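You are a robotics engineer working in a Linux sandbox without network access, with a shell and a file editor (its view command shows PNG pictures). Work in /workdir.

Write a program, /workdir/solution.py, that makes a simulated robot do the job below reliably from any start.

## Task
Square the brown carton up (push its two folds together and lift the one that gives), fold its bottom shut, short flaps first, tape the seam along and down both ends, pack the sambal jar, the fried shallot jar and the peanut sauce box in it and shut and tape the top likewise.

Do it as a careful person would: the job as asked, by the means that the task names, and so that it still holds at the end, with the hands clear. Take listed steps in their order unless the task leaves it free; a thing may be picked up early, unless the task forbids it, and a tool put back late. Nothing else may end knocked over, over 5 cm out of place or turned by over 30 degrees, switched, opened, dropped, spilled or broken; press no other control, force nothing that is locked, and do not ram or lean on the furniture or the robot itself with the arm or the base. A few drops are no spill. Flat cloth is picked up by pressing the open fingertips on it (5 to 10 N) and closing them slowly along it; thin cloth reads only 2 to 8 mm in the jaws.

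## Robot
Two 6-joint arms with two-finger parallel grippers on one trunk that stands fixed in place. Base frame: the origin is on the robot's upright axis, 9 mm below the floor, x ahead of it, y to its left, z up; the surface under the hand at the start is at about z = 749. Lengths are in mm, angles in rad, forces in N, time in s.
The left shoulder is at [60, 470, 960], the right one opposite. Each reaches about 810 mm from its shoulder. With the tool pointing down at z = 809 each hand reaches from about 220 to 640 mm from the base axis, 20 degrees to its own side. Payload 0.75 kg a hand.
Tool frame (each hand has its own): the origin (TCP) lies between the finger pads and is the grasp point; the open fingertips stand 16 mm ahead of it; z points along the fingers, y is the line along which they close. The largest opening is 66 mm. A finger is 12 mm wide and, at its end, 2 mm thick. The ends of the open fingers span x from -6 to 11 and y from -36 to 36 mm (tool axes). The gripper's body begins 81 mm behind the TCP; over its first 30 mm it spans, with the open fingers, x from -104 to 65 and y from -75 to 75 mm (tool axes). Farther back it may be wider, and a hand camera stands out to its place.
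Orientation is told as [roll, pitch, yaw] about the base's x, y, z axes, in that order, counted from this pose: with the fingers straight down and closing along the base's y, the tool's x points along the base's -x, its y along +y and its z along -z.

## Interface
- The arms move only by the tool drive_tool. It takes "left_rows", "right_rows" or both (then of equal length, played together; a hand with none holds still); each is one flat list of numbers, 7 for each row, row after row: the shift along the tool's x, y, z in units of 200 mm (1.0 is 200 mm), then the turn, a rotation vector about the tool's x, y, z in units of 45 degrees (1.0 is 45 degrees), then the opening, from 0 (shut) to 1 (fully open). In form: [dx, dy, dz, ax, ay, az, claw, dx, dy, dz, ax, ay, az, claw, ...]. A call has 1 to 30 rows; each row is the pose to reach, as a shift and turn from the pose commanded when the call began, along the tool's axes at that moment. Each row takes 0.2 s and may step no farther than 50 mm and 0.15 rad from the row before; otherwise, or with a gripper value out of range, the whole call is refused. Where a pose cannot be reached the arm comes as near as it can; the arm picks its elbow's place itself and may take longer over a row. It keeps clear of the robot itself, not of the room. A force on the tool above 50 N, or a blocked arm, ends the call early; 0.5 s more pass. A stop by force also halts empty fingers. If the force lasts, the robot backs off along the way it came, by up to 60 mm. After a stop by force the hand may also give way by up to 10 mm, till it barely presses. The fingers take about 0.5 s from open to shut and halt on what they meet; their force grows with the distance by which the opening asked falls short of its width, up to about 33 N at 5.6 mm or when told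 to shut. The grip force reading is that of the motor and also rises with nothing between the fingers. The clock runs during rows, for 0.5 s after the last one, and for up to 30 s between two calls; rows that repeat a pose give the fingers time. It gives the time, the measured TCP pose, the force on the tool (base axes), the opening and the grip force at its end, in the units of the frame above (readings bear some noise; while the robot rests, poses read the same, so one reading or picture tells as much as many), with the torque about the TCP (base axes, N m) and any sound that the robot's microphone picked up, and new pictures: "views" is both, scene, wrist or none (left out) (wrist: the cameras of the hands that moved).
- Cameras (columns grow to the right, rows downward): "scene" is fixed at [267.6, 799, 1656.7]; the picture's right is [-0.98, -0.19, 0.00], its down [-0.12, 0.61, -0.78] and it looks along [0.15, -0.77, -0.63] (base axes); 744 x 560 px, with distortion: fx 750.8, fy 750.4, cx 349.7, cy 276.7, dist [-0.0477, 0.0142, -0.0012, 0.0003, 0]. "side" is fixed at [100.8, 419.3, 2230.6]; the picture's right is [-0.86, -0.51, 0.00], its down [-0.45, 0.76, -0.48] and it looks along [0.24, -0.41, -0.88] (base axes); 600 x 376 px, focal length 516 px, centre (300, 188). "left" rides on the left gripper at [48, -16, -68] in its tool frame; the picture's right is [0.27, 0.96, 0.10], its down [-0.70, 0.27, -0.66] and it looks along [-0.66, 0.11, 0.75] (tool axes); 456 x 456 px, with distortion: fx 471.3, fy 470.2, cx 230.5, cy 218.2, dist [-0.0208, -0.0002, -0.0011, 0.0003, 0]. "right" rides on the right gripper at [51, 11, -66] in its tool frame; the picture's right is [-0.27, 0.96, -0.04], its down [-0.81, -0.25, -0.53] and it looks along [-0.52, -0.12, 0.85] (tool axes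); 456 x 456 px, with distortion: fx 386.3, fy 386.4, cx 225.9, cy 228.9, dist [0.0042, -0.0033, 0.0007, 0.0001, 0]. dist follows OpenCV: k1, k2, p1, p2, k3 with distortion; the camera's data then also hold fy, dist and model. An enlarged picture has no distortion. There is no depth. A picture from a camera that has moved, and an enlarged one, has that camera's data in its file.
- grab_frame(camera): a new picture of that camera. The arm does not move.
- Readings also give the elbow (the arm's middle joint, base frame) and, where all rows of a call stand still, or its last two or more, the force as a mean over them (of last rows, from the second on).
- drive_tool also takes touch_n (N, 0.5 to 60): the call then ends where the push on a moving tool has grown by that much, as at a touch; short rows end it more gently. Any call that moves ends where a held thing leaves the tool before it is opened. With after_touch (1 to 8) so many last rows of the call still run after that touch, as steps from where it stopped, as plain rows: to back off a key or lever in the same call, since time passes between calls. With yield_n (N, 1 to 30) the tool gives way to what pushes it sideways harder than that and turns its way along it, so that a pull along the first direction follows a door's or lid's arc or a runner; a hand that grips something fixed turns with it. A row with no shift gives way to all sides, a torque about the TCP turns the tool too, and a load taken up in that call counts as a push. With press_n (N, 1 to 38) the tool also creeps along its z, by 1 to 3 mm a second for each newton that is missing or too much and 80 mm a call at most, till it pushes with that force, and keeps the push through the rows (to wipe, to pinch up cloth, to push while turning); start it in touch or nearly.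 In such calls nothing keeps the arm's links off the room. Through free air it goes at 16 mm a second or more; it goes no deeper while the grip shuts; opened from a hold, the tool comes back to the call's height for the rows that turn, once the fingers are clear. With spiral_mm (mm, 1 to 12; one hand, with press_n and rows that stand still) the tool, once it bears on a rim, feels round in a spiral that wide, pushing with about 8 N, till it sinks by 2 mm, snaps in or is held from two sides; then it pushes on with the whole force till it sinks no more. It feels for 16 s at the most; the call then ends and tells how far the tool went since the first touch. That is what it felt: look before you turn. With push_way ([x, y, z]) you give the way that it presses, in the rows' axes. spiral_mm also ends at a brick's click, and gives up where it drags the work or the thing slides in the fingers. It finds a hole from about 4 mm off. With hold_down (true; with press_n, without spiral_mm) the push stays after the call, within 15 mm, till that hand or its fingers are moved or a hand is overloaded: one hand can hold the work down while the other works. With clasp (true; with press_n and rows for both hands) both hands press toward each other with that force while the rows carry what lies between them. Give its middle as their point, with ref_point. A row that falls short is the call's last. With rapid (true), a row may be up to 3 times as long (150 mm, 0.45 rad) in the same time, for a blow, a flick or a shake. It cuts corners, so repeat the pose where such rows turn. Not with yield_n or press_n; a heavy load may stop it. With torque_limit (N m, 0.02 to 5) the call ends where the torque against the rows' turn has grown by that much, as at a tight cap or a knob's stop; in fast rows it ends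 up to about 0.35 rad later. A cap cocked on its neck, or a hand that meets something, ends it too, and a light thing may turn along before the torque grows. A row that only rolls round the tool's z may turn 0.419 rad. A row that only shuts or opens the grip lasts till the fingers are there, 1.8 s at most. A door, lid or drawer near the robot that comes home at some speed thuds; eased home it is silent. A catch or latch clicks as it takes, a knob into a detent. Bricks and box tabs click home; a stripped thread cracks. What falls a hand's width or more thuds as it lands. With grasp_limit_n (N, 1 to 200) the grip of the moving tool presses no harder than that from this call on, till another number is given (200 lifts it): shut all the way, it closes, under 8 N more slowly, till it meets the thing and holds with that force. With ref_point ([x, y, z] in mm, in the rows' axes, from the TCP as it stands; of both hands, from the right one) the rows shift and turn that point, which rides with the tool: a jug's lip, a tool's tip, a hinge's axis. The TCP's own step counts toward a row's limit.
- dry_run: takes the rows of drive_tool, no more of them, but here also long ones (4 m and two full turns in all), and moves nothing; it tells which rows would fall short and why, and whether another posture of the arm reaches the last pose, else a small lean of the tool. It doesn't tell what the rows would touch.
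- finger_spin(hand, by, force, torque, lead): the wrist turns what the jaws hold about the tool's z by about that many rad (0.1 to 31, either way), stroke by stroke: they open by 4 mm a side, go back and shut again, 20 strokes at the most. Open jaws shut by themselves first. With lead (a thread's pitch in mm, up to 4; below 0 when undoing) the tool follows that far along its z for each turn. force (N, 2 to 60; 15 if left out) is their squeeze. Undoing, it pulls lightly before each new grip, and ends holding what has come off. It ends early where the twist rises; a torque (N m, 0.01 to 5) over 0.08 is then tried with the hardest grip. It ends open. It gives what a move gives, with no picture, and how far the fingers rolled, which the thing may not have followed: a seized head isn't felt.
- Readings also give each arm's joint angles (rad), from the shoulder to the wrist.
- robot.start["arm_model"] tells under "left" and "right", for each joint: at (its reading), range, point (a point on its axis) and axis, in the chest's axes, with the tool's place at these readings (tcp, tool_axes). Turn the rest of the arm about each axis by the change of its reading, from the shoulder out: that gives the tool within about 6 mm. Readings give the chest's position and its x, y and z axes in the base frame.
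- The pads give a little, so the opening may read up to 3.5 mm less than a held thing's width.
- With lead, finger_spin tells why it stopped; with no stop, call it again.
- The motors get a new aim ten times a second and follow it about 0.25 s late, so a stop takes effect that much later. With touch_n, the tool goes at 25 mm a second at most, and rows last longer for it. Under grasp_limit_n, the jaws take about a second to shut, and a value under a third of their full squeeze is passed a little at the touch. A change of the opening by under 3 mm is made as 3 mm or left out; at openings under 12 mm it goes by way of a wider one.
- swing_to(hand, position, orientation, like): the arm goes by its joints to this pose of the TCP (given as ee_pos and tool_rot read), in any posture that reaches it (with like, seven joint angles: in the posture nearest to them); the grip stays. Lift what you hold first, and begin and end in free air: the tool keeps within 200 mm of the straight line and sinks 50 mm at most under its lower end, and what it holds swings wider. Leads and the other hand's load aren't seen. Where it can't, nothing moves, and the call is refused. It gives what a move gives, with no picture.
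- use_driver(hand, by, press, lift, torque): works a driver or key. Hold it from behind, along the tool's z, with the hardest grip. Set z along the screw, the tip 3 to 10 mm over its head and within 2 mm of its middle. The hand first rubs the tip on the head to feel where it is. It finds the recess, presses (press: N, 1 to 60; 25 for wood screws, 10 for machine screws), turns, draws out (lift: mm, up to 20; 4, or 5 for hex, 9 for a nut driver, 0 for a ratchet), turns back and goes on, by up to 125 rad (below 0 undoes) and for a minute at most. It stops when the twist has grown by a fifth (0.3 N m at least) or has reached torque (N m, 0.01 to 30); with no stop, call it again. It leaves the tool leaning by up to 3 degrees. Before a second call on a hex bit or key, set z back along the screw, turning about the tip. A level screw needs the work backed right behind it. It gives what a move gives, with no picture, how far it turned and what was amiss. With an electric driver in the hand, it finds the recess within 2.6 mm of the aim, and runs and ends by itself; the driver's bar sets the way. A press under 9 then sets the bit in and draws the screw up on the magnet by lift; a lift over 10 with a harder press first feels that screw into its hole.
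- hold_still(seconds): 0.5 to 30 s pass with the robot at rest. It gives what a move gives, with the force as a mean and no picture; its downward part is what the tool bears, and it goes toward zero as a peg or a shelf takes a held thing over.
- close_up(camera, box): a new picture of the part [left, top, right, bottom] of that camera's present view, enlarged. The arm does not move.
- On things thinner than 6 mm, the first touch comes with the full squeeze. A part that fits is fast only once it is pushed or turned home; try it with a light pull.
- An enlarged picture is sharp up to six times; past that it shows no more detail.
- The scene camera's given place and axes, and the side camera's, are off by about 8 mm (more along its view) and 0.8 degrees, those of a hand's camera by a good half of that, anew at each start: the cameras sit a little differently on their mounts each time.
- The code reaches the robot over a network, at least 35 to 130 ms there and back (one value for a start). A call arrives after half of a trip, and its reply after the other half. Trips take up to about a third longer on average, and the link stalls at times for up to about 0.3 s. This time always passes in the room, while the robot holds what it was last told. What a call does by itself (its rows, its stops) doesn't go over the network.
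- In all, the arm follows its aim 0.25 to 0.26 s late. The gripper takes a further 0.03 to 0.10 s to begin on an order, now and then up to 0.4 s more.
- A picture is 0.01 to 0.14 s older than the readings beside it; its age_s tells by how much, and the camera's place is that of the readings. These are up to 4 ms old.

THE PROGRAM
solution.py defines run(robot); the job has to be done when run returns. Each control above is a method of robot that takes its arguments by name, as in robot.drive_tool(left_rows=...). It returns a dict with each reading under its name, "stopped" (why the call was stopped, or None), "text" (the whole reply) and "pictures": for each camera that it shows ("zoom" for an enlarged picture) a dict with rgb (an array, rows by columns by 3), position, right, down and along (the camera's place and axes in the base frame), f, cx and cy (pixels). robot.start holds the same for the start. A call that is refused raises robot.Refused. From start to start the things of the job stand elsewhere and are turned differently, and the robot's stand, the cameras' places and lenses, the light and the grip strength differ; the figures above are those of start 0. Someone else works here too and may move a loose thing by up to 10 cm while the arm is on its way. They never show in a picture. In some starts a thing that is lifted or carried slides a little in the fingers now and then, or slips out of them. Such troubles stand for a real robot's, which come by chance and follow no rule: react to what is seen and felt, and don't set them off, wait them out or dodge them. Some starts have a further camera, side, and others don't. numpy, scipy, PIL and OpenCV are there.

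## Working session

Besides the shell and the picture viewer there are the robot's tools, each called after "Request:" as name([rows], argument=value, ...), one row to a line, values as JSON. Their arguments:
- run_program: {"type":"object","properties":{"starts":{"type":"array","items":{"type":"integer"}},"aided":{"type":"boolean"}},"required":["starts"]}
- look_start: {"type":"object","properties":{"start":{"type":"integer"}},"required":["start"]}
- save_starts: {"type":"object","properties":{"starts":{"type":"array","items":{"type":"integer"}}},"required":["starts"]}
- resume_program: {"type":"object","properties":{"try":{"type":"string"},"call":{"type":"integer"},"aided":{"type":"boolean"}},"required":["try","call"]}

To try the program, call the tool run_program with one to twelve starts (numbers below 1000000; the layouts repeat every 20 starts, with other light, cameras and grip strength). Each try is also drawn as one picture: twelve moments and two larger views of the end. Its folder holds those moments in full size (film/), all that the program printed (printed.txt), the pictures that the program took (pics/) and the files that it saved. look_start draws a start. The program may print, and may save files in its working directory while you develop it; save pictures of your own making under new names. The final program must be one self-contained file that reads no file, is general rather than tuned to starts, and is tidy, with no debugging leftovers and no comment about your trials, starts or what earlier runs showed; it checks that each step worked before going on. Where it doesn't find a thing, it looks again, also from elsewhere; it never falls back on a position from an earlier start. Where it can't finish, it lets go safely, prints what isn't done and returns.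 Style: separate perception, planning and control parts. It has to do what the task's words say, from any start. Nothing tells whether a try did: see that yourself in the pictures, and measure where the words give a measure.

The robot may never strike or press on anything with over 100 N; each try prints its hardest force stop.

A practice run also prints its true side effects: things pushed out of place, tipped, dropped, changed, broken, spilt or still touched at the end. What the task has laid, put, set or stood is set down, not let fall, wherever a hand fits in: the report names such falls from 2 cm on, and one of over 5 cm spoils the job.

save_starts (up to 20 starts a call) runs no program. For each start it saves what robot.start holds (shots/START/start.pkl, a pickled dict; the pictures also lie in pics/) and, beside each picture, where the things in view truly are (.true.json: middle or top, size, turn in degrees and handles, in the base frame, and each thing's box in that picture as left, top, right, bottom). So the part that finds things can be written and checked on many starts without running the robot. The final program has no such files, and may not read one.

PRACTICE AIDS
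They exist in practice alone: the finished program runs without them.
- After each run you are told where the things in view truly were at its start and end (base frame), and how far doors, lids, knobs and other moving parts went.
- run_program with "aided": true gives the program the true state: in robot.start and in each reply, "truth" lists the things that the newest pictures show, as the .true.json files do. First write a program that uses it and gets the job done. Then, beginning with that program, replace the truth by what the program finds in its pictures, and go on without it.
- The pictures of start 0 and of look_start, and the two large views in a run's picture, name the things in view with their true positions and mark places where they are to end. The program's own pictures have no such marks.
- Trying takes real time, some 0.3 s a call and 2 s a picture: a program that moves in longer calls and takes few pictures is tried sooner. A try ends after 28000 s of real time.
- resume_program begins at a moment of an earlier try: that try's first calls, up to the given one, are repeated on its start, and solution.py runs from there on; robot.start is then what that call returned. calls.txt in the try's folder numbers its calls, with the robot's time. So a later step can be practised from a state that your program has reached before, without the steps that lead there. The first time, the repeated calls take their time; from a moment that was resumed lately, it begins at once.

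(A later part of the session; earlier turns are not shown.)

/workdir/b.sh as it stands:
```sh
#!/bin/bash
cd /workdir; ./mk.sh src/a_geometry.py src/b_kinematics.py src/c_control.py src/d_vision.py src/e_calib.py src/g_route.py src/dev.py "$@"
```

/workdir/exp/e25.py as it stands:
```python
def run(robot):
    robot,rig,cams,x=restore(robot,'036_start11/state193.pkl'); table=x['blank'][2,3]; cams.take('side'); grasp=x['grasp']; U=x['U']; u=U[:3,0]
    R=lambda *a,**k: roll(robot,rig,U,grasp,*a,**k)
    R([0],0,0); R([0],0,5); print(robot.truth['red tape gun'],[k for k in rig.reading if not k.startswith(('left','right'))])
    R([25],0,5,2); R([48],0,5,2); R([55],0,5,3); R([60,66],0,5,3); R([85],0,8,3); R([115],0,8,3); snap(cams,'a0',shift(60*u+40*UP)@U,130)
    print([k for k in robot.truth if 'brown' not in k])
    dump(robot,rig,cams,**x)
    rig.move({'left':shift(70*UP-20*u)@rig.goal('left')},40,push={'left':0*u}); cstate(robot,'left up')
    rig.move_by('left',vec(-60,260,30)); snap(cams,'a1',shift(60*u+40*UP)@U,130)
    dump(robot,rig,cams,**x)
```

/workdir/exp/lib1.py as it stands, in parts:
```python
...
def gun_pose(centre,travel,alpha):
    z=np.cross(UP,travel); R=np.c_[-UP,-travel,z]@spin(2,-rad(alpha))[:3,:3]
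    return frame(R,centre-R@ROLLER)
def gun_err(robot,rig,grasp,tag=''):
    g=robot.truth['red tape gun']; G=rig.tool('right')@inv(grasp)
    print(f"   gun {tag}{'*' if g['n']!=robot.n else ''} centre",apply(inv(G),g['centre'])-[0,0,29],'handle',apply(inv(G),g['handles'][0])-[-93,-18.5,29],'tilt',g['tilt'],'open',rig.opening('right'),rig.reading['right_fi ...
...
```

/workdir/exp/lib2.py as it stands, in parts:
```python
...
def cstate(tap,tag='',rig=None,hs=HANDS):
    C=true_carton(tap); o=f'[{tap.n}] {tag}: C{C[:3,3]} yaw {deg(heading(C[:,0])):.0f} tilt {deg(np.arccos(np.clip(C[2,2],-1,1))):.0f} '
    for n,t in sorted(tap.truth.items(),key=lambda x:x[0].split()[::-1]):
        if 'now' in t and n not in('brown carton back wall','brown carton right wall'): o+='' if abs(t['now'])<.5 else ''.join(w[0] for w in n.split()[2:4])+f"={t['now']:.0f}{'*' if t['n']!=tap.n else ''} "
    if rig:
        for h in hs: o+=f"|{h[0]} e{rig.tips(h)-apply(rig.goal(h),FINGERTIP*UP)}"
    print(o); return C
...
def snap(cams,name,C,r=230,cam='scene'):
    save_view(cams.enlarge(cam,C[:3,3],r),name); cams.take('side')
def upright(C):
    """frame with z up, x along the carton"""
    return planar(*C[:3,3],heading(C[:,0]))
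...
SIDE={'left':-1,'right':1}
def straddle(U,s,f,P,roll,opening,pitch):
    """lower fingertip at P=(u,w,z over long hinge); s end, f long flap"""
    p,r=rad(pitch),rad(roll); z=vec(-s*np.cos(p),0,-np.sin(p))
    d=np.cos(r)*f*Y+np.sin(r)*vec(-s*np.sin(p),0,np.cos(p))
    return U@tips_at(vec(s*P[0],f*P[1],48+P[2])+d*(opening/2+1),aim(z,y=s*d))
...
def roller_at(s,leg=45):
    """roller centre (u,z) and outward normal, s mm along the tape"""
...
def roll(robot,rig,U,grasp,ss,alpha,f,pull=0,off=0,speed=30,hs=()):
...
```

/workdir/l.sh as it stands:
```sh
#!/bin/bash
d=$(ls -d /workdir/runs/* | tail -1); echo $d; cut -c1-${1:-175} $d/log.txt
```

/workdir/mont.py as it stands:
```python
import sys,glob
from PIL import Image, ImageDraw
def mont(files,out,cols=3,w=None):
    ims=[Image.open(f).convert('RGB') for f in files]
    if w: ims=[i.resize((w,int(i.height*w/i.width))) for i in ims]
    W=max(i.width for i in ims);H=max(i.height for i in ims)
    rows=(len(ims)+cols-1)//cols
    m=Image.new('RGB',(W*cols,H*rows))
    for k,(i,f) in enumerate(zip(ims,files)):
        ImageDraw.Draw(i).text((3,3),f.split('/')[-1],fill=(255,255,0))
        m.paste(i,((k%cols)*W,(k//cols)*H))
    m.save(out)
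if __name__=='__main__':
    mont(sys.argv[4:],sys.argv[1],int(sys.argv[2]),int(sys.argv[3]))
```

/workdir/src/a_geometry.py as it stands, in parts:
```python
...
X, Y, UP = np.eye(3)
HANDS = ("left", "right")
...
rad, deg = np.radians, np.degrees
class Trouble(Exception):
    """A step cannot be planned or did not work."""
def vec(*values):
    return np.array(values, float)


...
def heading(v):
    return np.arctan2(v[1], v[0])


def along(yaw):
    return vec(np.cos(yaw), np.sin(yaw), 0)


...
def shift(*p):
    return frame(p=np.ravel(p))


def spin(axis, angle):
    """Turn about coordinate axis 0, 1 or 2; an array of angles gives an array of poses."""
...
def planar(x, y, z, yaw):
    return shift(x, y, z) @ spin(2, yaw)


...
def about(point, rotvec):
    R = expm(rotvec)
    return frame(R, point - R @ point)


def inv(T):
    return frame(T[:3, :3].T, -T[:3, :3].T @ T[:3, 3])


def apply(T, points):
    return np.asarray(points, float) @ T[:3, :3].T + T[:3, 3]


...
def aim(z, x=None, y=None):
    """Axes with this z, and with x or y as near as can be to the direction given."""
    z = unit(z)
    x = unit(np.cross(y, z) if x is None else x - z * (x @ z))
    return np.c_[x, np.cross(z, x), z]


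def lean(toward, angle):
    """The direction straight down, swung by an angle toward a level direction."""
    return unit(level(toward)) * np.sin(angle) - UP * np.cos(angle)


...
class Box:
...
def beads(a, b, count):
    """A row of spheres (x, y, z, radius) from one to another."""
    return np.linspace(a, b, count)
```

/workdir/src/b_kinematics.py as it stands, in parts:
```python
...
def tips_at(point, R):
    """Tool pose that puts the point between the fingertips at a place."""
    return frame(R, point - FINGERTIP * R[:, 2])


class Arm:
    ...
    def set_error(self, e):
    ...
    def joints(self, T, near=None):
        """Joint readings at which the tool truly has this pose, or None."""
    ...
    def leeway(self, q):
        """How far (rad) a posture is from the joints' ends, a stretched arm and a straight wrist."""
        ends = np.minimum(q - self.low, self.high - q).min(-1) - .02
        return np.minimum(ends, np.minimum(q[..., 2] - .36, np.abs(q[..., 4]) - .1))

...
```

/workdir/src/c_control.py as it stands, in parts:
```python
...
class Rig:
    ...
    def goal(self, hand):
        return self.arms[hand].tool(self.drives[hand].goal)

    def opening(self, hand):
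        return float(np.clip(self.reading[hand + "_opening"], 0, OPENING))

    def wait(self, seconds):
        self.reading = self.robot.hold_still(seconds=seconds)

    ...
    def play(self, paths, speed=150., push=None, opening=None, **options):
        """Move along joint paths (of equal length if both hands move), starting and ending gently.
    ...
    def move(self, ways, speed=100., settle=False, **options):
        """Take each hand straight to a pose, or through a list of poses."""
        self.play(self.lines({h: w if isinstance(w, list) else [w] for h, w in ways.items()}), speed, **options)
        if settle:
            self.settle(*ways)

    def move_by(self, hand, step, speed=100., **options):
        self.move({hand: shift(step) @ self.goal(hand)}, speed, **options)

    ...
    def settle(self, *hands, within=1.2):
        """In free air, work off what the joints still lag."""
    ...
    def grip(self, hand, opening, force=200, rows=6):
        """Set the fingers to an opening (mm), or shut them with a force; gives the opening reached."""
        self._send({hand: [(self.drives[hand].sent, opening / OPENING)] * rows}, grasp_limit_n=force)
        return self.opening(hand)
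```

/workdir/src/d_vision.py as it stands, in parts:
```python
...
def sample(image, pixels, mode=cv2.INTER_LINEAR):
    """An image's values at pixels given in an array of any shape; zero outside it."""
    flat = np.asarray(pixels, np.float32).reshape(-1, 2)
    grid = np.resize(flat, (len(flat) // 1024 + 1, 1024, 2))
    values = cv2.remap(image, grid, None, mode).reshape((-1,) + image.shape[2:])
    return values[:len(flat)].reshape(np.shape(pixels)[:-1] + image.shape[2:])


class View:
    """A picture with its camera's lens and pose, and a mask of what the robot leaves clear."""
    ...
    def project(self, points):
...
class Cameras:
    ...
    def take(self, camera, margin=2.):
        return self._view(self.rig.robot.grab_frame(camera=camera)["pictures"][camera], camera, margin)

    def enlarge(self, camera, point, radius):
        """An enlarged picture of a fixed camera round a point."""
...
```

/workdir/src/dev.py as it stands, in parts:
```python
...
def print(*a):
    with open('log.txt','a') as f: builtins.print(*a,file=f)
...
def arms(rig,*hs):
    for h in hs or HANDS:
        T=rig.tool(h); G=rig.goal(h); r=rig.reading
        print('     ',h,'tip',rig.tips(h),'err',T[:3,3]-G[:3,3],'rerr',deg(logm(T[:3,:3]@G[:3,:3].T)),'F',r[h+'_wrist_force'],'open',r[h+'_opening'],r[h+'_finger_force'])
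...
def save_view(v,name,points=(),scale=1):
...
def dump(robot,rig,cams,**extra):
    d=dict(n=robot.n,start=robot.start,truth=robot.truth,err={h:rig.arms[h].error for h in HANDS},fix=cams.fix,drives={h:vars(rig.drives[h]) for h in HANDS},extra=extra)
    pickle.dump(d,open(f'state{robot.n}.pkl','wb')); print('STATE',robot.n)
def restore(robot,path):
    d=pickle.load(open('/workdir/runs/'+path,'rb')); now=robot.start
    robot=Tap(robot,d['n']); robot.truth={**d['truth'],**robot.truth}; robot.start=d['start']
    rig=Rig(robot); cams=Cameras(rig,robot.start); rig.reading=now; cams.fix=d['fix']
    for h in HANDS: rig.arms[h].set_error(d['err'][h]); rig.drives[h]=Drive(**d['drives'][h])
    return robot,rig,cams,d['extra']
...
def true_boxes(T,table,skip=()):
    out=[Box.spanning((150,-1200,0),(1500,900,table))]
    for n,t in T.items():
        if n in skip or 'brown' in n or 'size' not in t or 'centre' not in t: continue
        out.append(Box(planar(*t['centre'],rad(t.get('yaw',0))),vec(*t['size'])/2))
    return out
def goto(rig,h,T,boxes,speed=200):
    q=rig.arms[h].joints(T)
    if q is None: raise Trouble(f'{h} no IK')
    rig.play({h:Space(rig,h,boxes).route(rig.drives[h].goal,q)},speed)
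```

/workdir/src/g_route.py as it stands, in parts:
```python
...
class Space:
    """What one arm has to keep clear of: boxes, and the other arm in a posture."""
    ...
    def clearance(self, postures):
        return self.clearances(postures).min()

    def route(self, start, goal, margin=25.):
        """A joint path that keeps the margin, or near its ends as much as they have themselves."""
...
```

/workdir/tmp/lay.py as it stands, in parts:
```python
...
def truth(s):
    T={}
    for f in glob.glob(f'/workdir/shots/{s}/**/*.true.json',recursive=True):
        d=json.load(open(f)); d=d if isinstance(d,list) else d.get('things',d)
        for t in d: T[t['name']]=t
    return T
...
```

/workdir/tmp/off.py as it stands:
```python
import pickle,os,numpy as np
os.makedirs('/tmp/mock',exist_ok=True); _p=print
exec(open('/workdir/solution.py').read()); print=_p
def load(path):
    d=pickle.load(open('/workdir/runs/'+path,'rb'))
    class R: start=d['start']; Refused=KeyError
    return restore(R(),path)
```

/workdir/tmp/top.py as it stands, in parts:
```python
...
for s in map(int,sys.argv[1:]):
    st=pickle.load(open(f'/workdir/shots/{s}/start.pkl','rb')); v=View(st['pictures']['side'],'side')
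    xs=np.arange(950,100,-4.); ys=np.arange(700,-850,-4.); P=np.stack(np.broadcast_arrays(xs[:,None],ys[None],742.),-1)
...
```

```bash
cd /workdir && ls runs/037_start11 runs/036_start11 start0/pics; ./l.sh; cat tmp/lay.py; python3 -c "
import json
d=json.load(open('shots/11/pics/000_scene.true.json')) if __import__('os').path.exists('shots/11/pics/000_scene.true.json') else None
print([ (t['name']) for t in d['things']] if d else __import__('os').listdir('shots/11'))"
```

```text
runs/036_start11:
a0.png
a1.png
a2.png
a3.png
calls.txt
film
film.png
log.txt
pics
printed.txt
solution.py
state193.pkl
state208.pkl

runs/037_start11:
calls.txt
film
film.png
log.txt
pics
printed.txt
solution.py

start0/pics:
000_left.json
000_left.png
000_right.json
000_right.png
000_scene.json
000_scene.png
000_side.json
000_side.png
/workdir/runs/037_start11
[195] s0 a0: C[409.3 -16.9 866.7] yaw -45 tilt 180 bb=89 fb=90 lb=90 rb=90 bt=1 ft=1 lw=90 
        want [115.6   0.    6.6] true [115.3   2.4   6.2] rigid [117.6   1.2   6.1] twist [-0.5  0.1] 
[196] s0 a0: C[409.1 -16.9 866.7] yaw -45 tilt 180 bb=89 fb=90 lb=90 rb=90 bt=1 ft=1 lw=90 
        want [115.6   0.    6.6] true [112.4   4.1   4.1] rigid [97.8  2.   7.6] twist [4.5 0.5] rip
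{'name': 'red tape gun', 'centre': [520.0, -123.0, 1015.0], 'size': [307.0, 125.0, 58.0], 'yaw': -36.0, 'tilt': 91, 'foot_top_z': [856.0, 1173.0], 'handles': [[502.0, -107.0, 
[197] s25 a0: C[409.  -16.9 866.7] yaw -45 tilt 180 bb=89 fb=90 lb=90 rb=90 bt=1 ft=1 lw=90 
        want [115.6   0.   31.6] true [114.2   4.8  28.3] rigid [92.7  1.7 33.5] twist [6.5 0.6] rip
[198] s48 a0: C[409.  -16.7 866.7] yaw -45 tilt 180 bb=89 fb=90 lb=90 rb=90 bt=1 ft=1 lw=90 
        want [115.2   0.   54.6] true [106.9  10.4  57.2] rigid [83.7  5.8 62.6] twist [7.2 1.1] rip
[199] s55 a0: C[409.  -16.9 866.7] yaw -45 tilt 180 bb=89 fb=90 lb=90 rb=90 bt=1 ft=1 lw=90 
        want [111.7   0.   60.5] true [103.6   7.   60.3] rigid [80.4  3.7 65.7] twist [7.  0.7] 
[200] s66 a0: C[409.  -17.  866.7] yaw -45 tilt 180 bb=90 fb=90 lb=90 rb=90 bt=1 ft=1 lw=90 
        want [101.4   0.   63.6] true [99.   6.8 62.2] rigid [79.   0.9 66.7] twist [6.1 1.5] 
[201] s85 a0: C[409.  -17.  866.7] yaw -45 tilt 180 bb=90 fb=90 lb=90 rb=90 bt=0 ft=1 lw=90 
        want [82.4  0.  63.6] true [56.7  0.7 61.9] rigid [59.8 -1.6 63.3] twist [-0.7  0.6] rip
import json,glob,numpy as np,cv2
def truth(s):
    T={}
    for f in glob.glob(f'/workdir/shots/{s}/**/*.true.json',recursive=True):
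        d=json.load(open(f)); d=d if isinstance(d,list) else d.get('things',d)
        for t in d: T[t['name']]=t
    return T
if __name__=='__main__':
    S=.26; W,H=int(1500*S),int(850*S); ims=[]
    px=lambda p:(int((700-p[1])*S),int((900-p[0])*S))
    for s in range(20):
        T=truth(s); im=np.full((H,W,3),255,np.uint8)
        def rect(c,yaw,a,b,col,off=0):
            u=np.array([np.cos(yaw),np.sin(yaw)]);v=np.array([-u[1],u[0]]);c=np.array(c[:2])+off*u
            cv2.polylines(im,[np.array([px(c+i*a/2*u+j*b/2*v) for i,j in((1,1),(1,-1),(-1,-1),(-1,1))])],True,col,1,cv2.LINE_AA)
        for y in(470,-470): cv2.circle(im,px((60,y)),int(590*S),(210,210,210),1); cv2.circle(im,px((60,y)),4,(0,0,0),-1)
        cv2.line(im,px((175,700)),px((175,-800)),(150,150,150))
        for n,t in T.items():
            if n=='brown carton': rect(t['centre'],np.radians(t['yaw']),341,238,(0,90,170),70); rect(t['centre'],np.radians(t['yaw']),200,96,(0,90,170))
            elif 'jar' in n: cv2.circle(im,px(t['centre']),int(27*S),(0,0,220) if 'samb' in n else (0,190,220),-1)
            elif 'peanut' in n: rect(t['centre'],np.radians(t['yaw']),*t['size'][:2],(0,150,0))
            elif 'gun' in n: rect(t['centre'],np.radians(t['yaw']),*t['size'][:2],(0,0,255)); cv2.circle(im,px(t['handles'][0]),3,(0,0,255),-1)
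            elif 'towel' in n: cv2.polylines(im,[np.array([px(c) for c in t['corners']])],True,(200,100,0))
            elif 'brown' not in n and 'size' in t: rect(t['centre'],np.radians(t['yaw']),*t['size'][:2],(90,90,90))
        cv2.putText(im,str(s),(5,18),0,.6,(0,0,0),2); cv2.rectangle(im,(0,0),(W-1,H-1),(0,0,0)); ims.append(im)
    cv2.imwrite('/workdir/tmp/lay.png',np.vstack([np.hstack(ims[i:i+4]) for i in range(0,20,4)]))
['brown carton', 'sambal jar', 'brown carton inside', 'fried shallot jar', 'peanut sauce box', 'brown carton left bottom flap', 'brown carton front bottom flap', 'brown carton left top flap', 'brown carton left wall', 'brown carton back bottom flap', 'brown carton front top flap', 'brown carton back wall', 'brown carton back top flap']
```

View /workdir/tmp/lay.png

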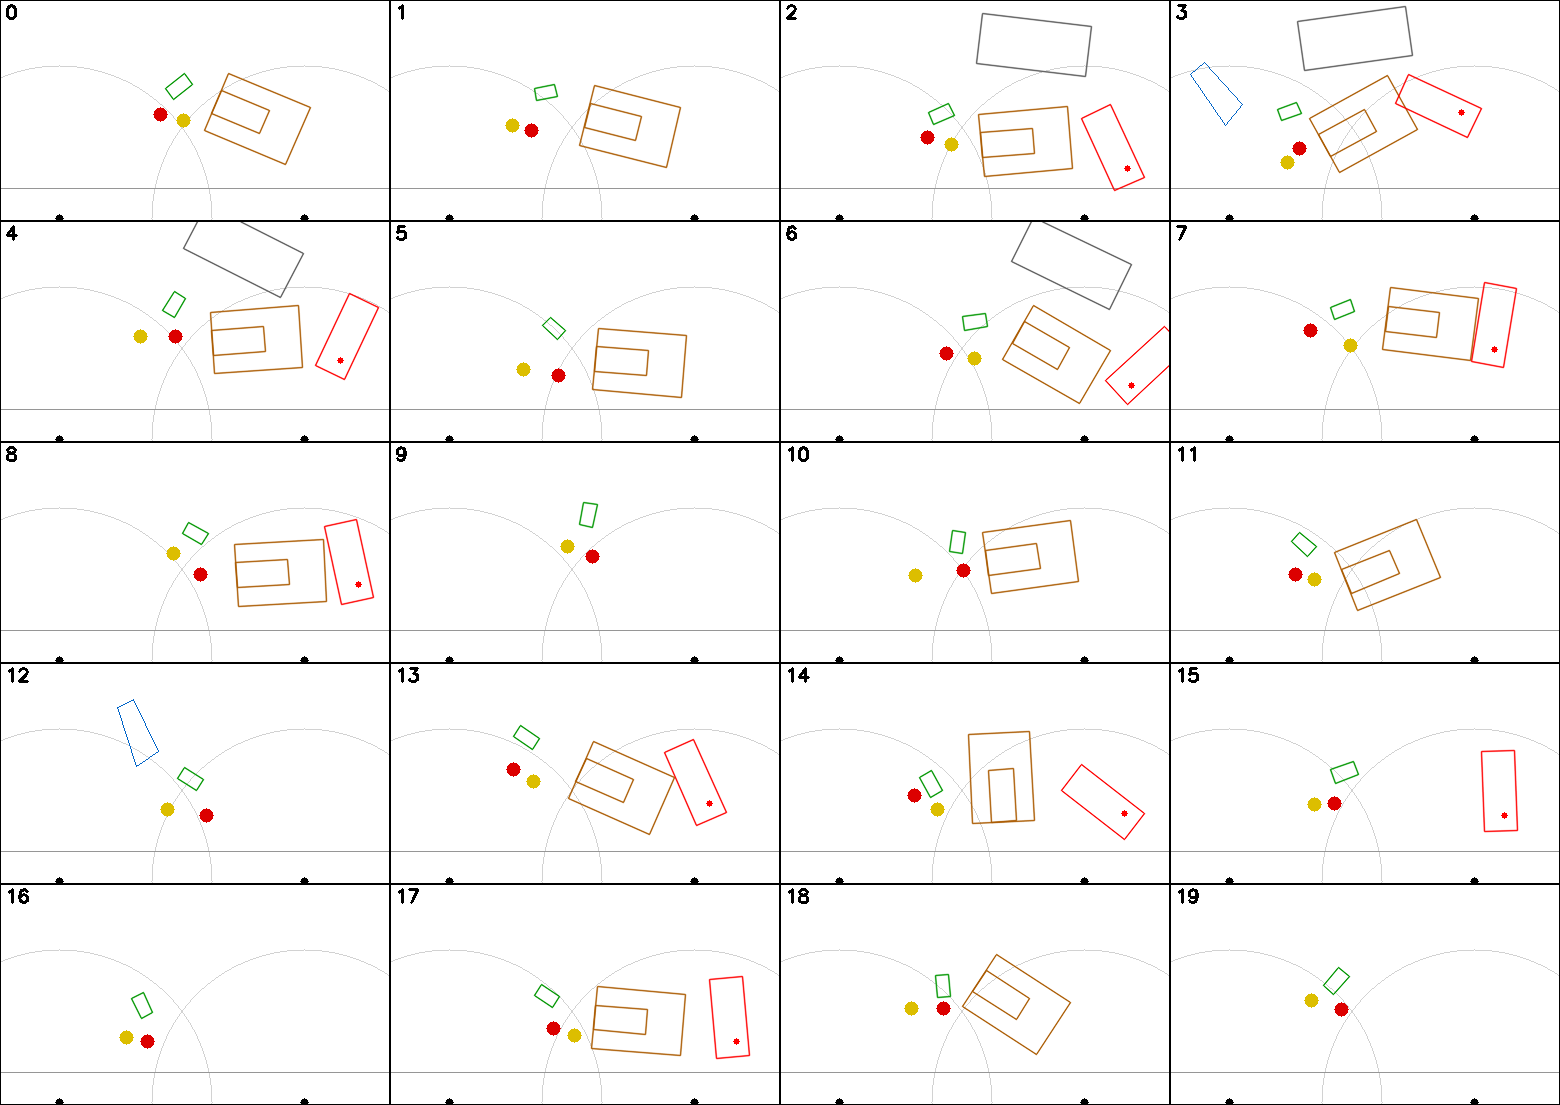

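View /workdir/start0/pics/000_side.png

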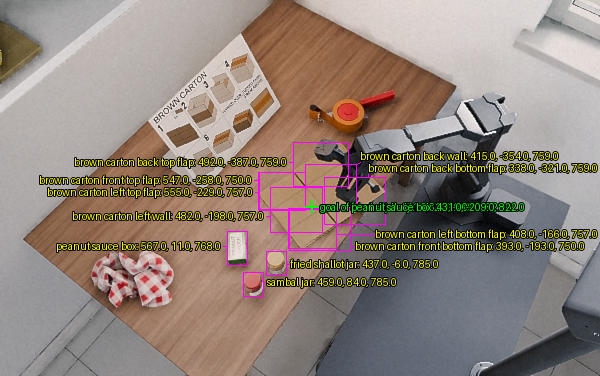

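```bash
cd /workdir && ls runs/036_start11/film runs/037_start11/film; python3 mont.py tmp/m.png 2 700 runs/036_start11/a3.png runs/037_start11/film/$(ls runs/037_start11/film | tail -1)
```

```text
runs/036_start11/film:
00_370s.png
01_370s.png
02_389s.png
03_389s.png
04_412s.png
05_412s.png
06_435s.png
07_435s.png
08_458s.png
09_458s.png
10_469s.png
11_469s.png

runs/037_start11/film:
00_435s.png
01_435s.png
02_435s.png
03_460s.png
04_460s.png
05_460s.png
06_460s.png
07_460s.png
08_460s.png
09_465s.png
10_465s.png
11_465s.png
```

View /workdir/tmp/m.png

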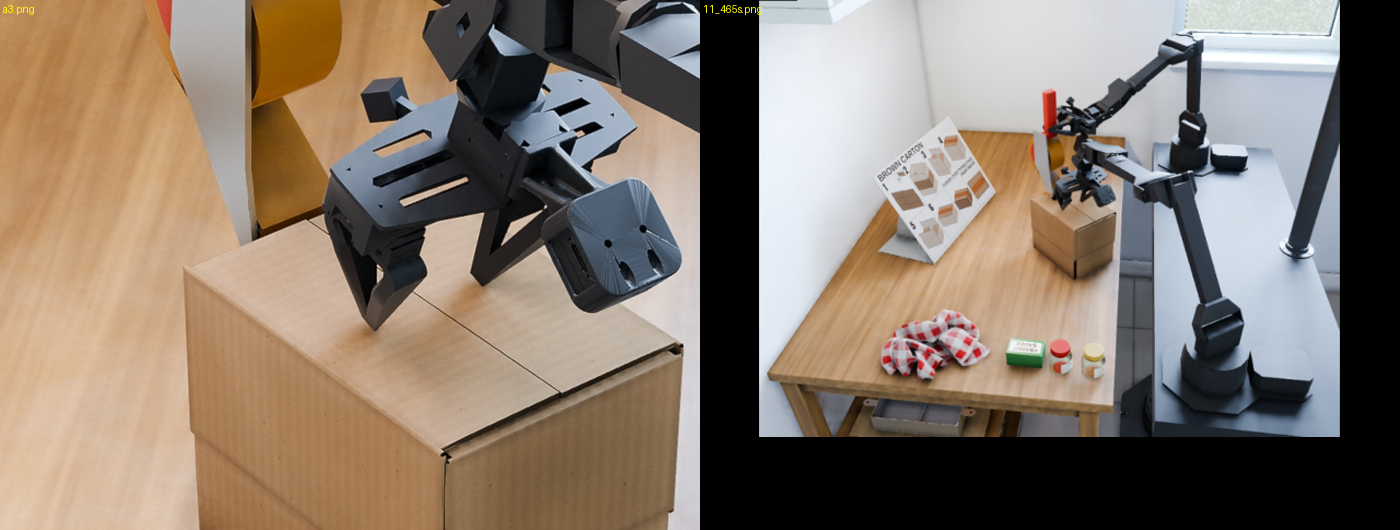

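```bash
cd /workdir && cat tmp/lib.py tmp/top.py; cat > tmp/tops.py <<'E'
exec(open('/workdir/tmp/off.py').read())
import sys; sys.path.insert(0,'/workdir/tmp'); from lay import truth
ims=[]
for s in range(20):
    st=pickle.load(open(f'/workdir/shots/{s}/start.pkl','rb')); T=truth(s); z=T['sambal jar']['foot_top_z'][0]
    c='side' if 'side' in st['pictures'] else 'scene'
    v=View(st['pictures'][c],c); cell=5
    ys=np.arange(750,-1000,-cell); xs=np.arange(950,50,-cell)
    P=np.stack(np.broadcast_arrays(xs[:,None],ys[None],z),-1).astype(float)
    im=np.ascontiguousarray(sample(v.rgb,v.project(P))[...,::-1])
    for x in (200,300,400): 
        for y in range(-800,700,100): cv2.circle(im,((750-y)//cell,(950-x)//cell),1,(0,255,0) if y else (255,0,0),-1)
    cv2.putText(im,f'{s} {c}',(5,18),0,.6,(0,0,255),2); ims.append(im)
cv2.imwrite('/workdir/tmp/m.png',np.vstack([np.hstack(ims[i:i+4]) for i in range(0,20,4)]))
E
python3 tmp/tops.py
```

```text
import sys,pickle,glob,time
exec(''.join(open(f).read() for f in sorted(glob.glob('/workdir/src/[a-z]_*.py'))))
np.set_printoptions(precision=1,suppress=True,linewidth=200)
def mkview(d):
    v=View.__new__(View); vars(v).update(d); v.colour=cv2.GaussianBlur(v.rgb.astype(np.float32)@COLOUR_AXES.T,(0,0),.6); return v
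def tri(views,pix):
    A=np.zeros((3,3)); b=np.zeros(3)
    for v,p in zip(views,pix):
        r=v.rays(np.array(p,float)); M=np.eye(3)-np.outer(r,r); A+=M; b+=M@v.eye
    return np.linalg.solve(A,b)
import sys,pickle; sys.path.insert(0,'/workdir')
exec(''.join(open(f'/workdir/src/{n}.py').read() for n in('a_geometry','b_kinematics','c_control','d_vision')))
ims=[]
for s in map(int,sys.argv[1:]):
    st=pickle.load(open(f'/workdir/shots/{s}/start.pkl','rb')); v=View(st['pictures']['side'],'side')
    xs=np.arange(950,100,-4.); ys=np.arange(700,-850,-4.); P=np.stack(np.broadcast_arrays(xs[:,None],ys[None],742.),-1)
    im=sample(v.rgb,v.project(P))[...,::-1].copy()
    for x in(200,400,600,800):
        for y in range(-800,601,200): cv2.circle(im,(int((700-y)/4),int((950-x)/4)),2 if y else 3,(255,255,0),-1)
    cv2.putText(im,str(s),(5,18),0,.6,(0,255,255),2); ims.append(im)
while len(ims)%4: ims.append(0*ims[0])
cv2.imwrite('/workdir/tmp/m.png',np.vstack([np.hstack(ims[i:i+4]) for i in range(0,len(ims),4)]))
```

View /workdir/tmp/m.png

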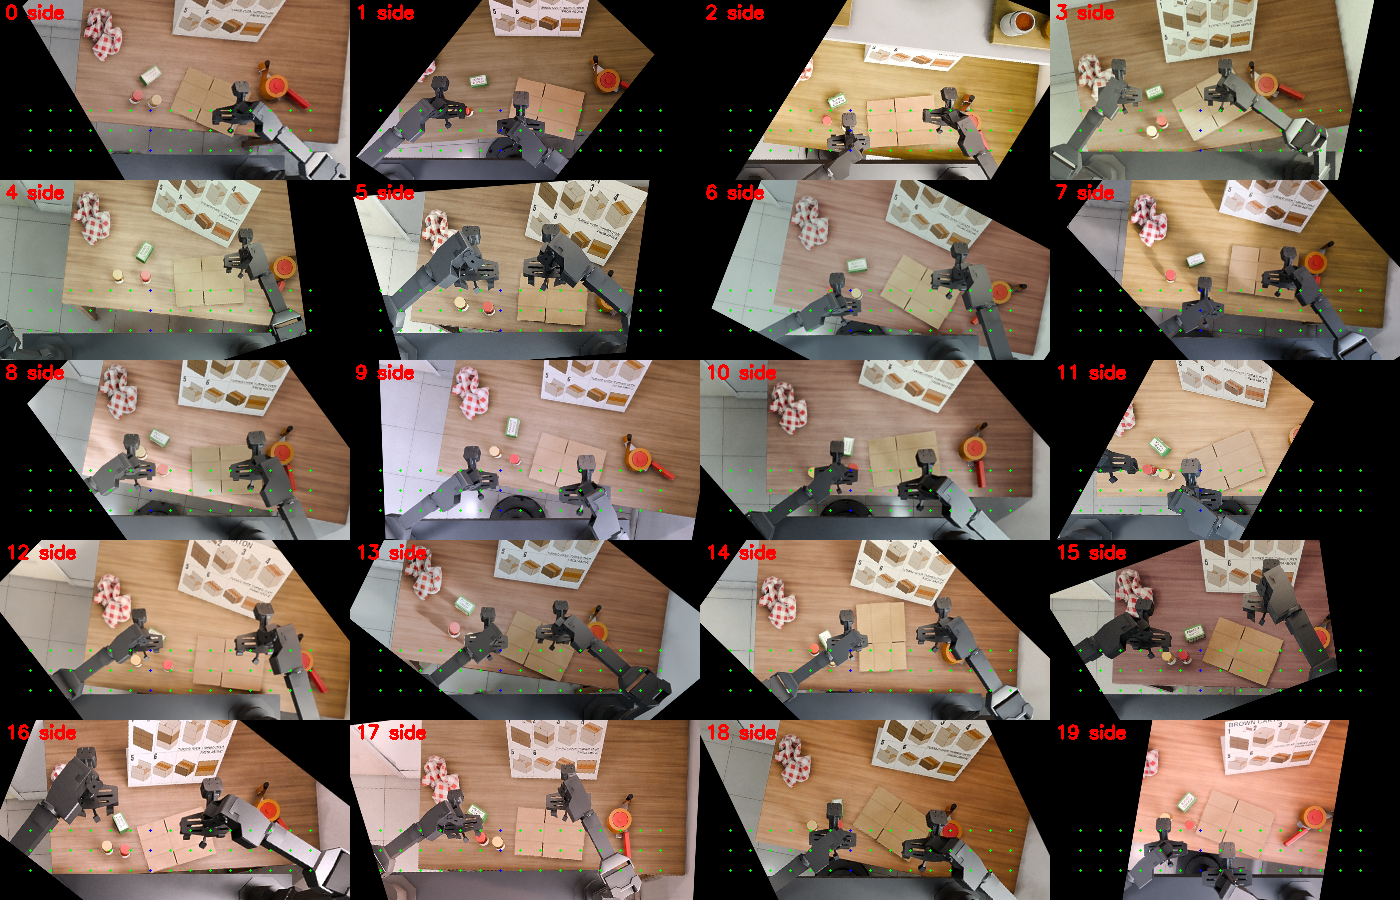

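```bash
cd /workdir
cat > tmp/s1.py <<'E'
exec(open('/workdir/tmp/off.py').read())
robot,rig,cams,x=load('035_start11/state187.pkl'); table=x['blank'][2,3]; print(table)
for h in HANDS: rig.arms[h].set_error(0*rig.arms[h].error)
grasp=tips_at(vec(-45,-18,12),aim(-UP,y=-Y))
GUN=np.r_[[(36+32*np.cos(a),9.5+32*np.sin(a),29,30) for a in np.arange(8)*np.pi/4],[(135,-42,z,20) for z in(14,44)],[(105,-28,z,22) for z in(14,44)],beads((-140,-18,29,20),(-30,-18,29,20),6)]
held=np.c_[apply(inv(grasp),GUN[:,:3]),GUN[:,3]]; rig.drives['right'].held=held
R,L=rig.arms['right'],rig.arms['left']
def tape(U):
    P=[]
    for s,al in ((0,0),(45,0),(64,-5),(110,-15),(160,-30),(220,-45),(271,-55),(290,-55),(335,-55),(335,-28)):
        c,n=roller_at(s); P.append(gun_pose(apply(U,c),-U[:3,0],al)@grasp)
    q=R.joints(P[0],vec(0,0,1.5,-.5,-.7,0)); Q=[]
    for T in P:
        if q is None: return None
        q=R.joints(T,q); Q.append(q)
    return None if q is None else np.array(Q)
for psi in(-55,-45,-35):
  for c in((420,-20),(420,-60),(420,-100)):
    o=''
    for hz in(119,51.6):
        U=planar(*c,table+hz,rad(psi)); Q=tape(U)
        if Q is None: o+=' no tape'; continue
        st=min((lambda q: -1 if q is None else rig.arms[h].leeway(q))(rig.arms[h].joints(straddle(U,SIDE[h],f,*k,40))) for h in HANDS for f in(1,-1) for k in(((125,28,40),12,66),((74,28,-4),43,66),((74,28,-4),78,42)))
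        best=(-99,)
        S=[Space(rig,'left',[],other=q,opening=0) for q in Q[3:]]
        for uu,lu,lw,ro in itertools.product((-60,-10,40),(0,.25,.5),(.15,.35,.55,.75),(0,45,90,135,180,270)):
            T=U@tips_at(vec(uu,55,51.6),aim(vec(lu,-lw,-np.sqrt(1-lu*lu-lw*lw)),x=along(rad(ro)))); q=L.joints(T)
            if q is None or L.leeway(q)<.15: continue
            cl=min(s.clearance(q) for s in S)+15
            if cl>best[0]: best=(round(cl),uu,lu,lw,ro,round(L.leeway(q),2).item())
        o+=f' | lee {R.leeway(Q).min():.2f} strad {st:.2f} steady {best}'
    print(psi,c,o)
U=planar(409,-17,table+119,rad(-45)); print(deg(tape(U)))
E
./b.sh exp/lib1.py exp/lib2.py exp/e25.py; time python3 tmp/s1.py
```

```text
747.5427031872448
-55 (420, -20)  | lee 0.36 strad -1.00 steady (28, -10, 0.5, 0.75, 0, 0.37) | lee 0.24 strad -1.00 steady (28, -10, 0.5, 0.75, 0, 0.26)
-55 (420, -60)  | lee 0.39 strad -1.00 steady (28, -10, 0.5, 0.75, 0, 0.29) | lee 0.37 strad -1.00 steady (28, -10, 0.5, 0.75, 0, 0.18)
-55 (420, -100)  | lee 0.40 strad -1.00 steady (28, -10, 0.5, 0.75, 0, 0.16) | lee 0.47 strad -1.00 steady (24, -60, 0.5, 0.75, 0, 0.27)
-45 (420, -20)  | lee 0.35 strad -1.00 steady (28, -10, 0.5, 0.75, 0, 0.52) | lee 0.41 strad -1.00 steady (28, -10, 0.5, 0.75, 0, 0.39)
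-45 (420, -60)  | lee 0.38 strad -1.00 steady (28, -10, 0.5, 0.75, 0, 0.44) | lee 0.51 strad -1.00 steady (28, -10, 0.5, 0.75, 0, 0.33)
-45 (420, -100)  | lee 0.40 strad -1.00 steady (28, -10, 0.5, 0.75, 0, 0.33) | lee 0.59 strad -1.00 steady (28, -10, 0.5, 0.75, 0, 0.25)
-35 (420, -20)  | lee 0.38 strad -1.00 steady (28, -10, 0.5, 0.75, 0, 0.61) | lee 0.54 strad -1.00 steady (28, -10, 0.5, 0.75, 0, 0.5)
-35 (420, -60)  | lee 0.41 strad -1.00 steady (28, -10, 0.5, 0.75, 0, 0.52) | lee 0.63 strad -1.00 steady (28, -10, 0.5, 0.75, 0, 0.44)
-35 (420, -100)  | lee 0.44 strad -1.00 steady (28, -10, 0.5, 0.75, 0, 0.42) | lee 0.68 strad -1.00 steady (28, -10, 0.5, 0.75, 0, 0.37)
[[  33.7   14.4  111.6  -18.8  -37.5   15.2]
 [  33.7    9.8  108.1  -23.1  -30.    20.3]
 [  38.     7.9  107.8  -15.8  -26.6    9.2]
 [  50.2    7.7  108.1   11.9  -26.3  -25.7]
 [  64.7   12.2  104.1   38.9  -32.5  -64.3]
 [  77.6   21.9   94.2   55.5  -40.8  -92.8]
 [  85.3   31.5   82.4   64.4  -45.7 -110.6]
 [  86.3   33.9   80.6   64.7  -46.9 -110.3]
 [  86.3   38.1   82.6   59.8  -49.8 -103. ]
 [  79.    25.9   94.3   53.3  -44.3  -71.8]]
real	0m6.716s
user	0m6.760s
sys	0m0.075s
```

```bash
cd /workdir && cat > exp/lib3.py <<'E'
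GUN=np.r_[[(36+32*np.cos(a),9.5+32*np.sin(a),29,30) for a in np.arange(8)*np.pi/4],[(135,-42,z,20) for z in(14,44)],[(105,-28,z,22) for z in(14,44)],beads((-140,-18,29,20),(-30,-18,29,20),6)]
def goq(rig,h,T,near,boxes,speed=150):
    q=rig.arms[h].joints(T,near)
    if q is None: raise Trouble(f'{h} no IK')
    rig.play({h:Space(rig,h,boxes).route(rig.drives[h].goal,q)},speed); print('   joints off',deg(rig.joints(h)-q),deg(q))
FLIP=vec(0,0,1.5,-.5,-.7,0)
E
cat > exp/e26.py <<'E'
def run(robot):
    robot,rig,cams,x=restore(robot,'035_start11/state187.pkl'); table=x['blank'][2,3]; cams.take('side'); G=x['G']; h='right'
    C=cstate(robot,'start'); U=upright(C); u=U[:3,0]; w=U[:3,1]
    save_view(cams.enlarge('side',vec(760,-300,900),220),'leaflet')
    rig.move({h:G@x['grasp']},50); rig.drives[h].load=(0.,(0,0,0)); rig.grip(h,45); rig.move_by(h,90*UP)
    boxes=true_boxes(robot.truth,table,('red tape gun',))+[Box(C,vec(104,74,100))]
    grasp=x['grasp']=tips_at(vec(-45,-18,12),aim(-UP,y=-Y))
    goq(rig,h,shift(0,0,90)@G@grasp,None,boxes); rig.settle(h); rig.move({h:G@grasp},50); rig.grip(h,0,200)
    rig.drives[h].load=(.4,apply(inv(grasp),(25,0,29))); rig.drives[h].held=np.c_[apply(inv(grasp),GUN[:,:3]),GUN[:,3]]
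    rig.move_by(h,100*UP,60); cams.take('scene'); gun_err(robot,rig,grasp,'lifted'); cams.take('side')
    L=lambda uu,z: U@tips_at(vec(uu,0,51.6+z),aim(lean(X,rad(30)),x=-X))
    rig.grip('left',66); goto(rig,'left',L(-55,55),boxes); rig.settle('left')
    rig.move({'left':L(-55,2)},40,push={'left':-14*UP}); C=cstate(robot,'held',rig,['left']); U=x['U']=upright(C)
    c,n=roller_at(0); goq(rig,'right',gun_pose(apply(U,c+25*n),-u,0)@grasp,FLIP,boxes); rig.settle('right'); dump(robot,rig,cams,**x)
    R=lambda *a,**k: roll(robot,rig,U,grasp,*a,**k)
    R([0],0,0); R([0],0,3); R([25],0,3,1); R([48],0,3,1); R([55],0,4,1); R([60,66],0,5,1); R([110],-5,8); R([160],-10,8)
    snap(cams,'a0',shift(40*UP)@U,150); dump(robot,rig,cams,**x)
    rig.move({'left':shift(70*UP-40*u)@rig.goal('left')},40,push={'left':0*u}); cstate(robot,'left up')
    rig.move_by('left',vec(40,300,80)); snap(cams,'a1',shift(40*UP)@U,150); cstate(robot,'left away'); print([k for k in robot.truth if 'brown' not in k])
    dump(robot,rig,cams,**x)
E
./b.sh exp/lib1.py exp/lib2.py exp/lib3.py exp/e26.py; python3 tmp/mock.py
```

```text
MOCK FAIL Trouble('right no IK') [('[188] start: C[410.  -16.  866.7] yaw -45 tilt 180 bb=52 fb=52 lb=87 rb=87 bt
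[(1209, 'goq(rig,h,shift(0,0,90)@G@grasp,None,boxes); rig.settle(h); rig.move({h:G@grasp},50); rig.grip(h,0,200)'), (1199, "if q is None: raise Trouble(f'{h} no IK')")]
```

```bash
cd /workdir && python3 - <<'E'
import re
s=open('exp/e26.py').read()
s=s.replace("    goq(rig,h,shift(0,0,90)@G@grasp,None,boxes); rig.settle(h); rig.move({h:G@grasp},50)","""    a=next(a for a in(0,3,-3,6,-6,9,-9,12,-12) if (lambda q:q is not None and rig.arms[h].leeway(q)>.03)(rig.arms[h].joints(G@grasp@spin(2,rad(a))))); print('mis',a); GG=G@grasp@spin(2,rad(a))
    goq(rig,h,shift(0,0,90)@GG,None,boxes); rig.settle(h); rig.move({h:GG},50)""")
open('exp/e26.py','w').write(s)
E
./b.sh exp/lib1.py exp/lib2.py exp/lib3.py exp/e26.py; python3 tmp/mock.py
```

```text
mock ok
```

Request:
resume_program(try="035_start11", call=187, aided=true)

```text
start 11: the program ran to its end; ended at 504 s after 35 calls; force stops 0; side effects: tape gun is still touched; picture: runs/038_start11/film.png
truly, at the start (base frame, mm): brown carton middle [401.0, -71.0, 749.0], turned -68.0 degrees; sambal jar middle [391.0, 219.0, 785.0], turned -80.0 degrees; brown carton inside top [362.0, -87.0, 821.0], turned -68.0 degrees; fried shallot jar middle [372.0, 146.0, 785.0], turned -81.0 degrees; peanut sauce box middle [507.0, 186.0, 768.0], turned 49.0 degrees; brown carton left bottom flap middle [316.0, -73.0, 756.0], turned to 0.0 degrees (shut 90.0, open 0.0); brown carton front bottom flap middle [324.0, -102.0, 749.0], turned to 0.0 degrees (shut 90.0, open 0.0); brown carton left top flap middle [464.0, -13.0, 756.0], turned to 0.0 degrees (shut 90.0, open 0.0); brown carton left wall middle [390.0, -43.0, 756.0], turned to 2.0 degrees (shut 90.0, open 0.0); brown carton back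 bottom flap middle [376.0, -232.0, 758.0], turned to 0.0 degrees (shut 90.0, open 0.0); brown carton front top flap middle [479.0, -40.0, 749.0], turned to 0.0 degrees (shut 90.0, open 0.0); brown carton back wall middle [453.0, -201.0, 758.0], turned to 178.0 degrees (shut 90.0, open 0.0); brown carton back top flap middle [531.0, -170.0, 758.0], turned to 0.0 degrees (shut 90.0, open 0.0)
truly, at the end (base frame, mm): brown carton middle [338.0, -52.0, 867.0], turned -50.0 degrees; sambal jar middle [386.0, 420.0, 785.0], turned -80.0 degrees; fried shallot jar middle [310.0, 422.0, 785.0], turned -81.0 degrees; peanut sauce box middle [470.0, 403.0, 768.0], turned 0.0 degrees; red tape gun middle [446.0, -19.0, 1055.0], turned 29.0 degrees; brown carton back bottom flap middle [426.0, 23.0, 937.0], turned to 52.0 degrees (shut 90.0, open 0.0); brown carton front bottom flap middle [360.0, -34.0, 937.0], turned to 52.1 degrees (shut 90.0, open 0.0); brown carton right bottom flap middle [436.0, -56.0, 913.0], turned to 86.9 degrees (shut 90.0, open 0.0); brown carton left bottom flap middle [350.0, 45.0, 913.0], turned to 86.9 degrees (shut 90.0, open 0.0); brown carton back wall middle [448.0, 41.0, 867.0], turned to 90.0 degrees (shut 90.0, open 0.0); brown carton right wall middle [459.0, -83.0, 867.0], turned to 90.0 degrees (shut 90.0, open 0.0); brown carton left wall middle [327.0, 72.0, 867.0], turned to 90.0 degrees (shut 90.0, open 0.0); brown carton right top flap middle [459.0, -83.0, 787.0], turned to 0.0 degrees (shut 90.0, open 0.0); brown carton back top flap middle [448.0, 41.0, 783.0], turned to 0.4 degrees (shut 90.0, open 0.0); brown carton front top flap middle [339.0, -52.0, 783.0], turned to 1.3 degrees (shut 90.0, open 0.0); brown carton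 left top flap middle [327.0, 72.0, 787.0], turned to -0.0 degrees (shut 90.0, open 0.0)
truly, parts that move: brown carton left bottom flap turns from 90 (shut) to 0 (open) degrees: 0 at the start, 0 to 90 on the way, 86.9 at the end; brown carton front bottom flap turns from 90 (shut) to 0 (open) degrees: 0 at the start, 0 to 90.3 on the way, 52.1 at the end; brown carton left top flap turns from 90 (shut) to 0 (open) degrees: 0 at the start, 0 to 0 on the way, -0 at the end; brown carton left wall turns from 90 (shut) to 0 (open) degrees: 2 at the start, 2 to 90 on the way, 90 at the end; brown carton back bottom flap turns from 90 (shut) to 0 (open) degrees: 0 at the start, 0 to 90.1 on the way, 52 at the end; brown carton front top flap turns from 90 (shut) to 0 (open) degrees: 0 at the start, -0.4 to 1.9 on the way, 1.3 at the end; brown carton back wall turns from 90 (shut) to 0 (open) degrees: 178 at the start, 90 to 178 on the way, 90 at the end; brown carton back top flap turns from 90 (shut) to 0 (open) degrees: 0 at the start, -0.3 to 1.4 on the way, 0.4 at the end
```

```bash
cd /workdir && ./l.sh
```

```text
/workdir/runs/038_start11
[188] start: C[410.  -16.  866.7] yaw -45 tilt 180 bb=52 fb=52 lb=87 rb=87 bt=1 lw=90 
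mis -9
   joints off [ 0.2 -0.  -0.4  0.1  0.1  0.1] [ -6.1  20.9  99.8  -1.2  59.9 169.3]
   gun lifted centre [ -0.9  -0.3 -18.5] handle [ 8.3  1.1 22. ] tilt 26 open 21.8 24.1 M [-0.08, 0.15, 0.06]
[205] held: C[409.  -17.  866.7] yaw -45 tilt 180 bb=90 fb=90 lb=90 rb=90 bt=1 ft=1 lw=90 |l e[-1.4  2.1 -0.1]
   joints off [-0.1  0.3  0.3 -0.3 -0.2  0. ] [ 30.4  15.6 109.6 -25.9 -37.3  22.8]
STATE 208
[209] s0 a0: C[409.  -17.  866.7] yaw -45 tilt 180 bb=90 fb=90 lb=90 rb=90 bt=1 ft=1 lw=90 
        want [115.6   0.    6.6] true [117.5  94.3  23.5] rigid [115.3   1.7   5.4] twist [ 1.4 28.9] 
[210] s0 a0: C[408.4 -18.  866.7] yaw -45 tilt 180 bb=90 fb=90 lb=90 rb=90 ft=2 lw=90 
        want [115.6   0.    6.6] true [92.3 96.2 25.8] rigid [92.2  2.7  7.1] twist [ 1.2 29.3] 
[211] s25 a0: C[408.  -18.  866.7] yaw -45 tilt 180 bb=90 fb=90 lb=90 rb=90 ft=2 lw=90 
        want [115.6   0.   31.6] true [86.  96.  49.2] rigid [86.7  3.  30.9] twist [ 1.4 29.2] 
[212] s48 a0: C[408.  -18.  866.7] yaw -45 tilt 180 bb=90 fb=90 lb=90 rb=90 ft=2 lw=90 
        want [115.2   0.   54.6] true [86.3 97.5 70.2] rigid [85.2  3.8 51.6] twist [ 2.  29.3] 
[213] s55 a0: C[408.  -18.  866.7] yaw -45 tilt 180 bb=90 fb=90 lb=90 rb=90 ft=2 lw=90 
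        want [111.7   0.   60.5] true [82.  94.1 70.2] rigid [82.4  0.3 53.2] twist [ 1.6 29.3] 
[214] s66 a0: C[408.  -18.  866.7] yaw -45 tilt 180 bb=90 fb=90 lb=90 rb=90 ft=2 lw=90 
        want [101.4   0.   63.6] true [93.4 90.8 65.6] rigid [91.8 -2.4 50.5] twist [ 1.5 29.1] 
[215] s110 a-5: C[408.  -18.  866.7] yaw -45 tilt 180 bb=90 fb=90 lb=90 rb=90 ft=2 lw=90 
        want [57.4  0.  63.6] true [58.1 87.  56. ] rigid [57.1 -7.6 42.4] twist [ 1.9 29.3] 
[216] s160 a-10: C[408.  -18.  866.7] yaw -45 tilt 180 bb=90 fb=90 lb=90 rb=90 ft=2 lw=90 
        want [ 7.4  0.  63.6] true [ 3.9 88.  53.2] rigid [ 6.7 -7.7 40.4] twist [ 1.1 29.6] 
STATE 218
[219] left up: C[393.   -5.5 866.7] yaw -50 tilt 180 bb=52 fb=52 lb=87 rb=87 ft=1 lw=90 
[222] left away: C[393.   -5.5 866.7] yaw -50 tilt 180 bb=52 fb=52 lb=87 rb=87 ft=1 lw=90 
['sambal jar', 'fried shallot jar', 'peanut sauce box', 'red tape gun', 'checked tea towel', 'carton leaflet']
STATE 222
```

```bash
cd /workdir && cat > exp/e27.py <<'E'
def run(robot):
    robot,rig,cams,x=restore(robot,'035_start11/state187.pkl'); table=x['blank'][2,3]; cams.take('scene'); G=x['G']; h='right'
    G=about(apply(G,(0,0,0)),rad(25)*UP)@G
    rig.move({h:[shift(0,0,50)@G@x['grasp'],G@x['grasp']]},50); rig.drives[h].load=(0.,(0,0,0)); rig.grip(h,40); rig.move_by(h,90*UP)
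    boxes=true_boxes(robot.truth,table,('red tape gun',)); last=None
    for sy,gx,gz,tilt in ((1,-45,12,0),(-1,-45,12,0),(-1,-45,4,0),(-1,-38,22,0),(-1,-30,14,20)):
        g=robot.truth['red tape gun']; G=planar(*g['centre'][:2],table,rad(g['yaw']))
        grasp=tips_at(vec(gx,-18,gz),aim(lean(X,rad(tilt)),y=sy*Y))
        goto(rig,h,G@grasp@shift(0,0,-70),boxes); rig.settle(h); rig.move({h:G@grasp},50); rig.settle(h)
        for f in (200,24,17,12):
            rig.grip(h,0,f); rig.drives[h].load=(.4,apply(inv(grasp),(25,0,29))); rig.move_by(h,40*UP,60); rig.wait(3); g=robot.truth['red tape gun']
            print(sy,gx,gz,tilt,f,'tilt',g['tilt'],g['foot_top_z'],g['n']==robot.n,rig.opening(h),rig.reading['right_finger_force'])
            if f==200 and gz==4: save_view(cams.enlarge('scene',apply(G,(-20,0,40)),110),'a0'); save_view(cams.take('right'),'a1'); cams.take('scene')
            rig.move({h:G@grasp},50); rig.drives[h].load=(0.,(0,0,0)); rig.grip(h,34)
            if g['tilt']>8: break
        rig.move({h:G@grasp@shift(0,0,-70)})
E
./b.sh exp/lib1.py exp/lib2.py exp/lib3.py exp/e27.py; python3 tmp/mock.py
```

```text
MOCK FAIL Trouble('right no IK') [(1, -45, 12, 0, 12, 'tilt', 0, [843.0, 903.0], True, np.float64(0.0), 0.0)]
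[(1210, 'goto(rig,h,G@grasp@shift(0,0,-70),boxes); rig.settle(h); rig.move({h:G@grasp},50); rig.settle(h)'), (1069, "if q is None: raise Trouble(f'{h} no IK')")]
```

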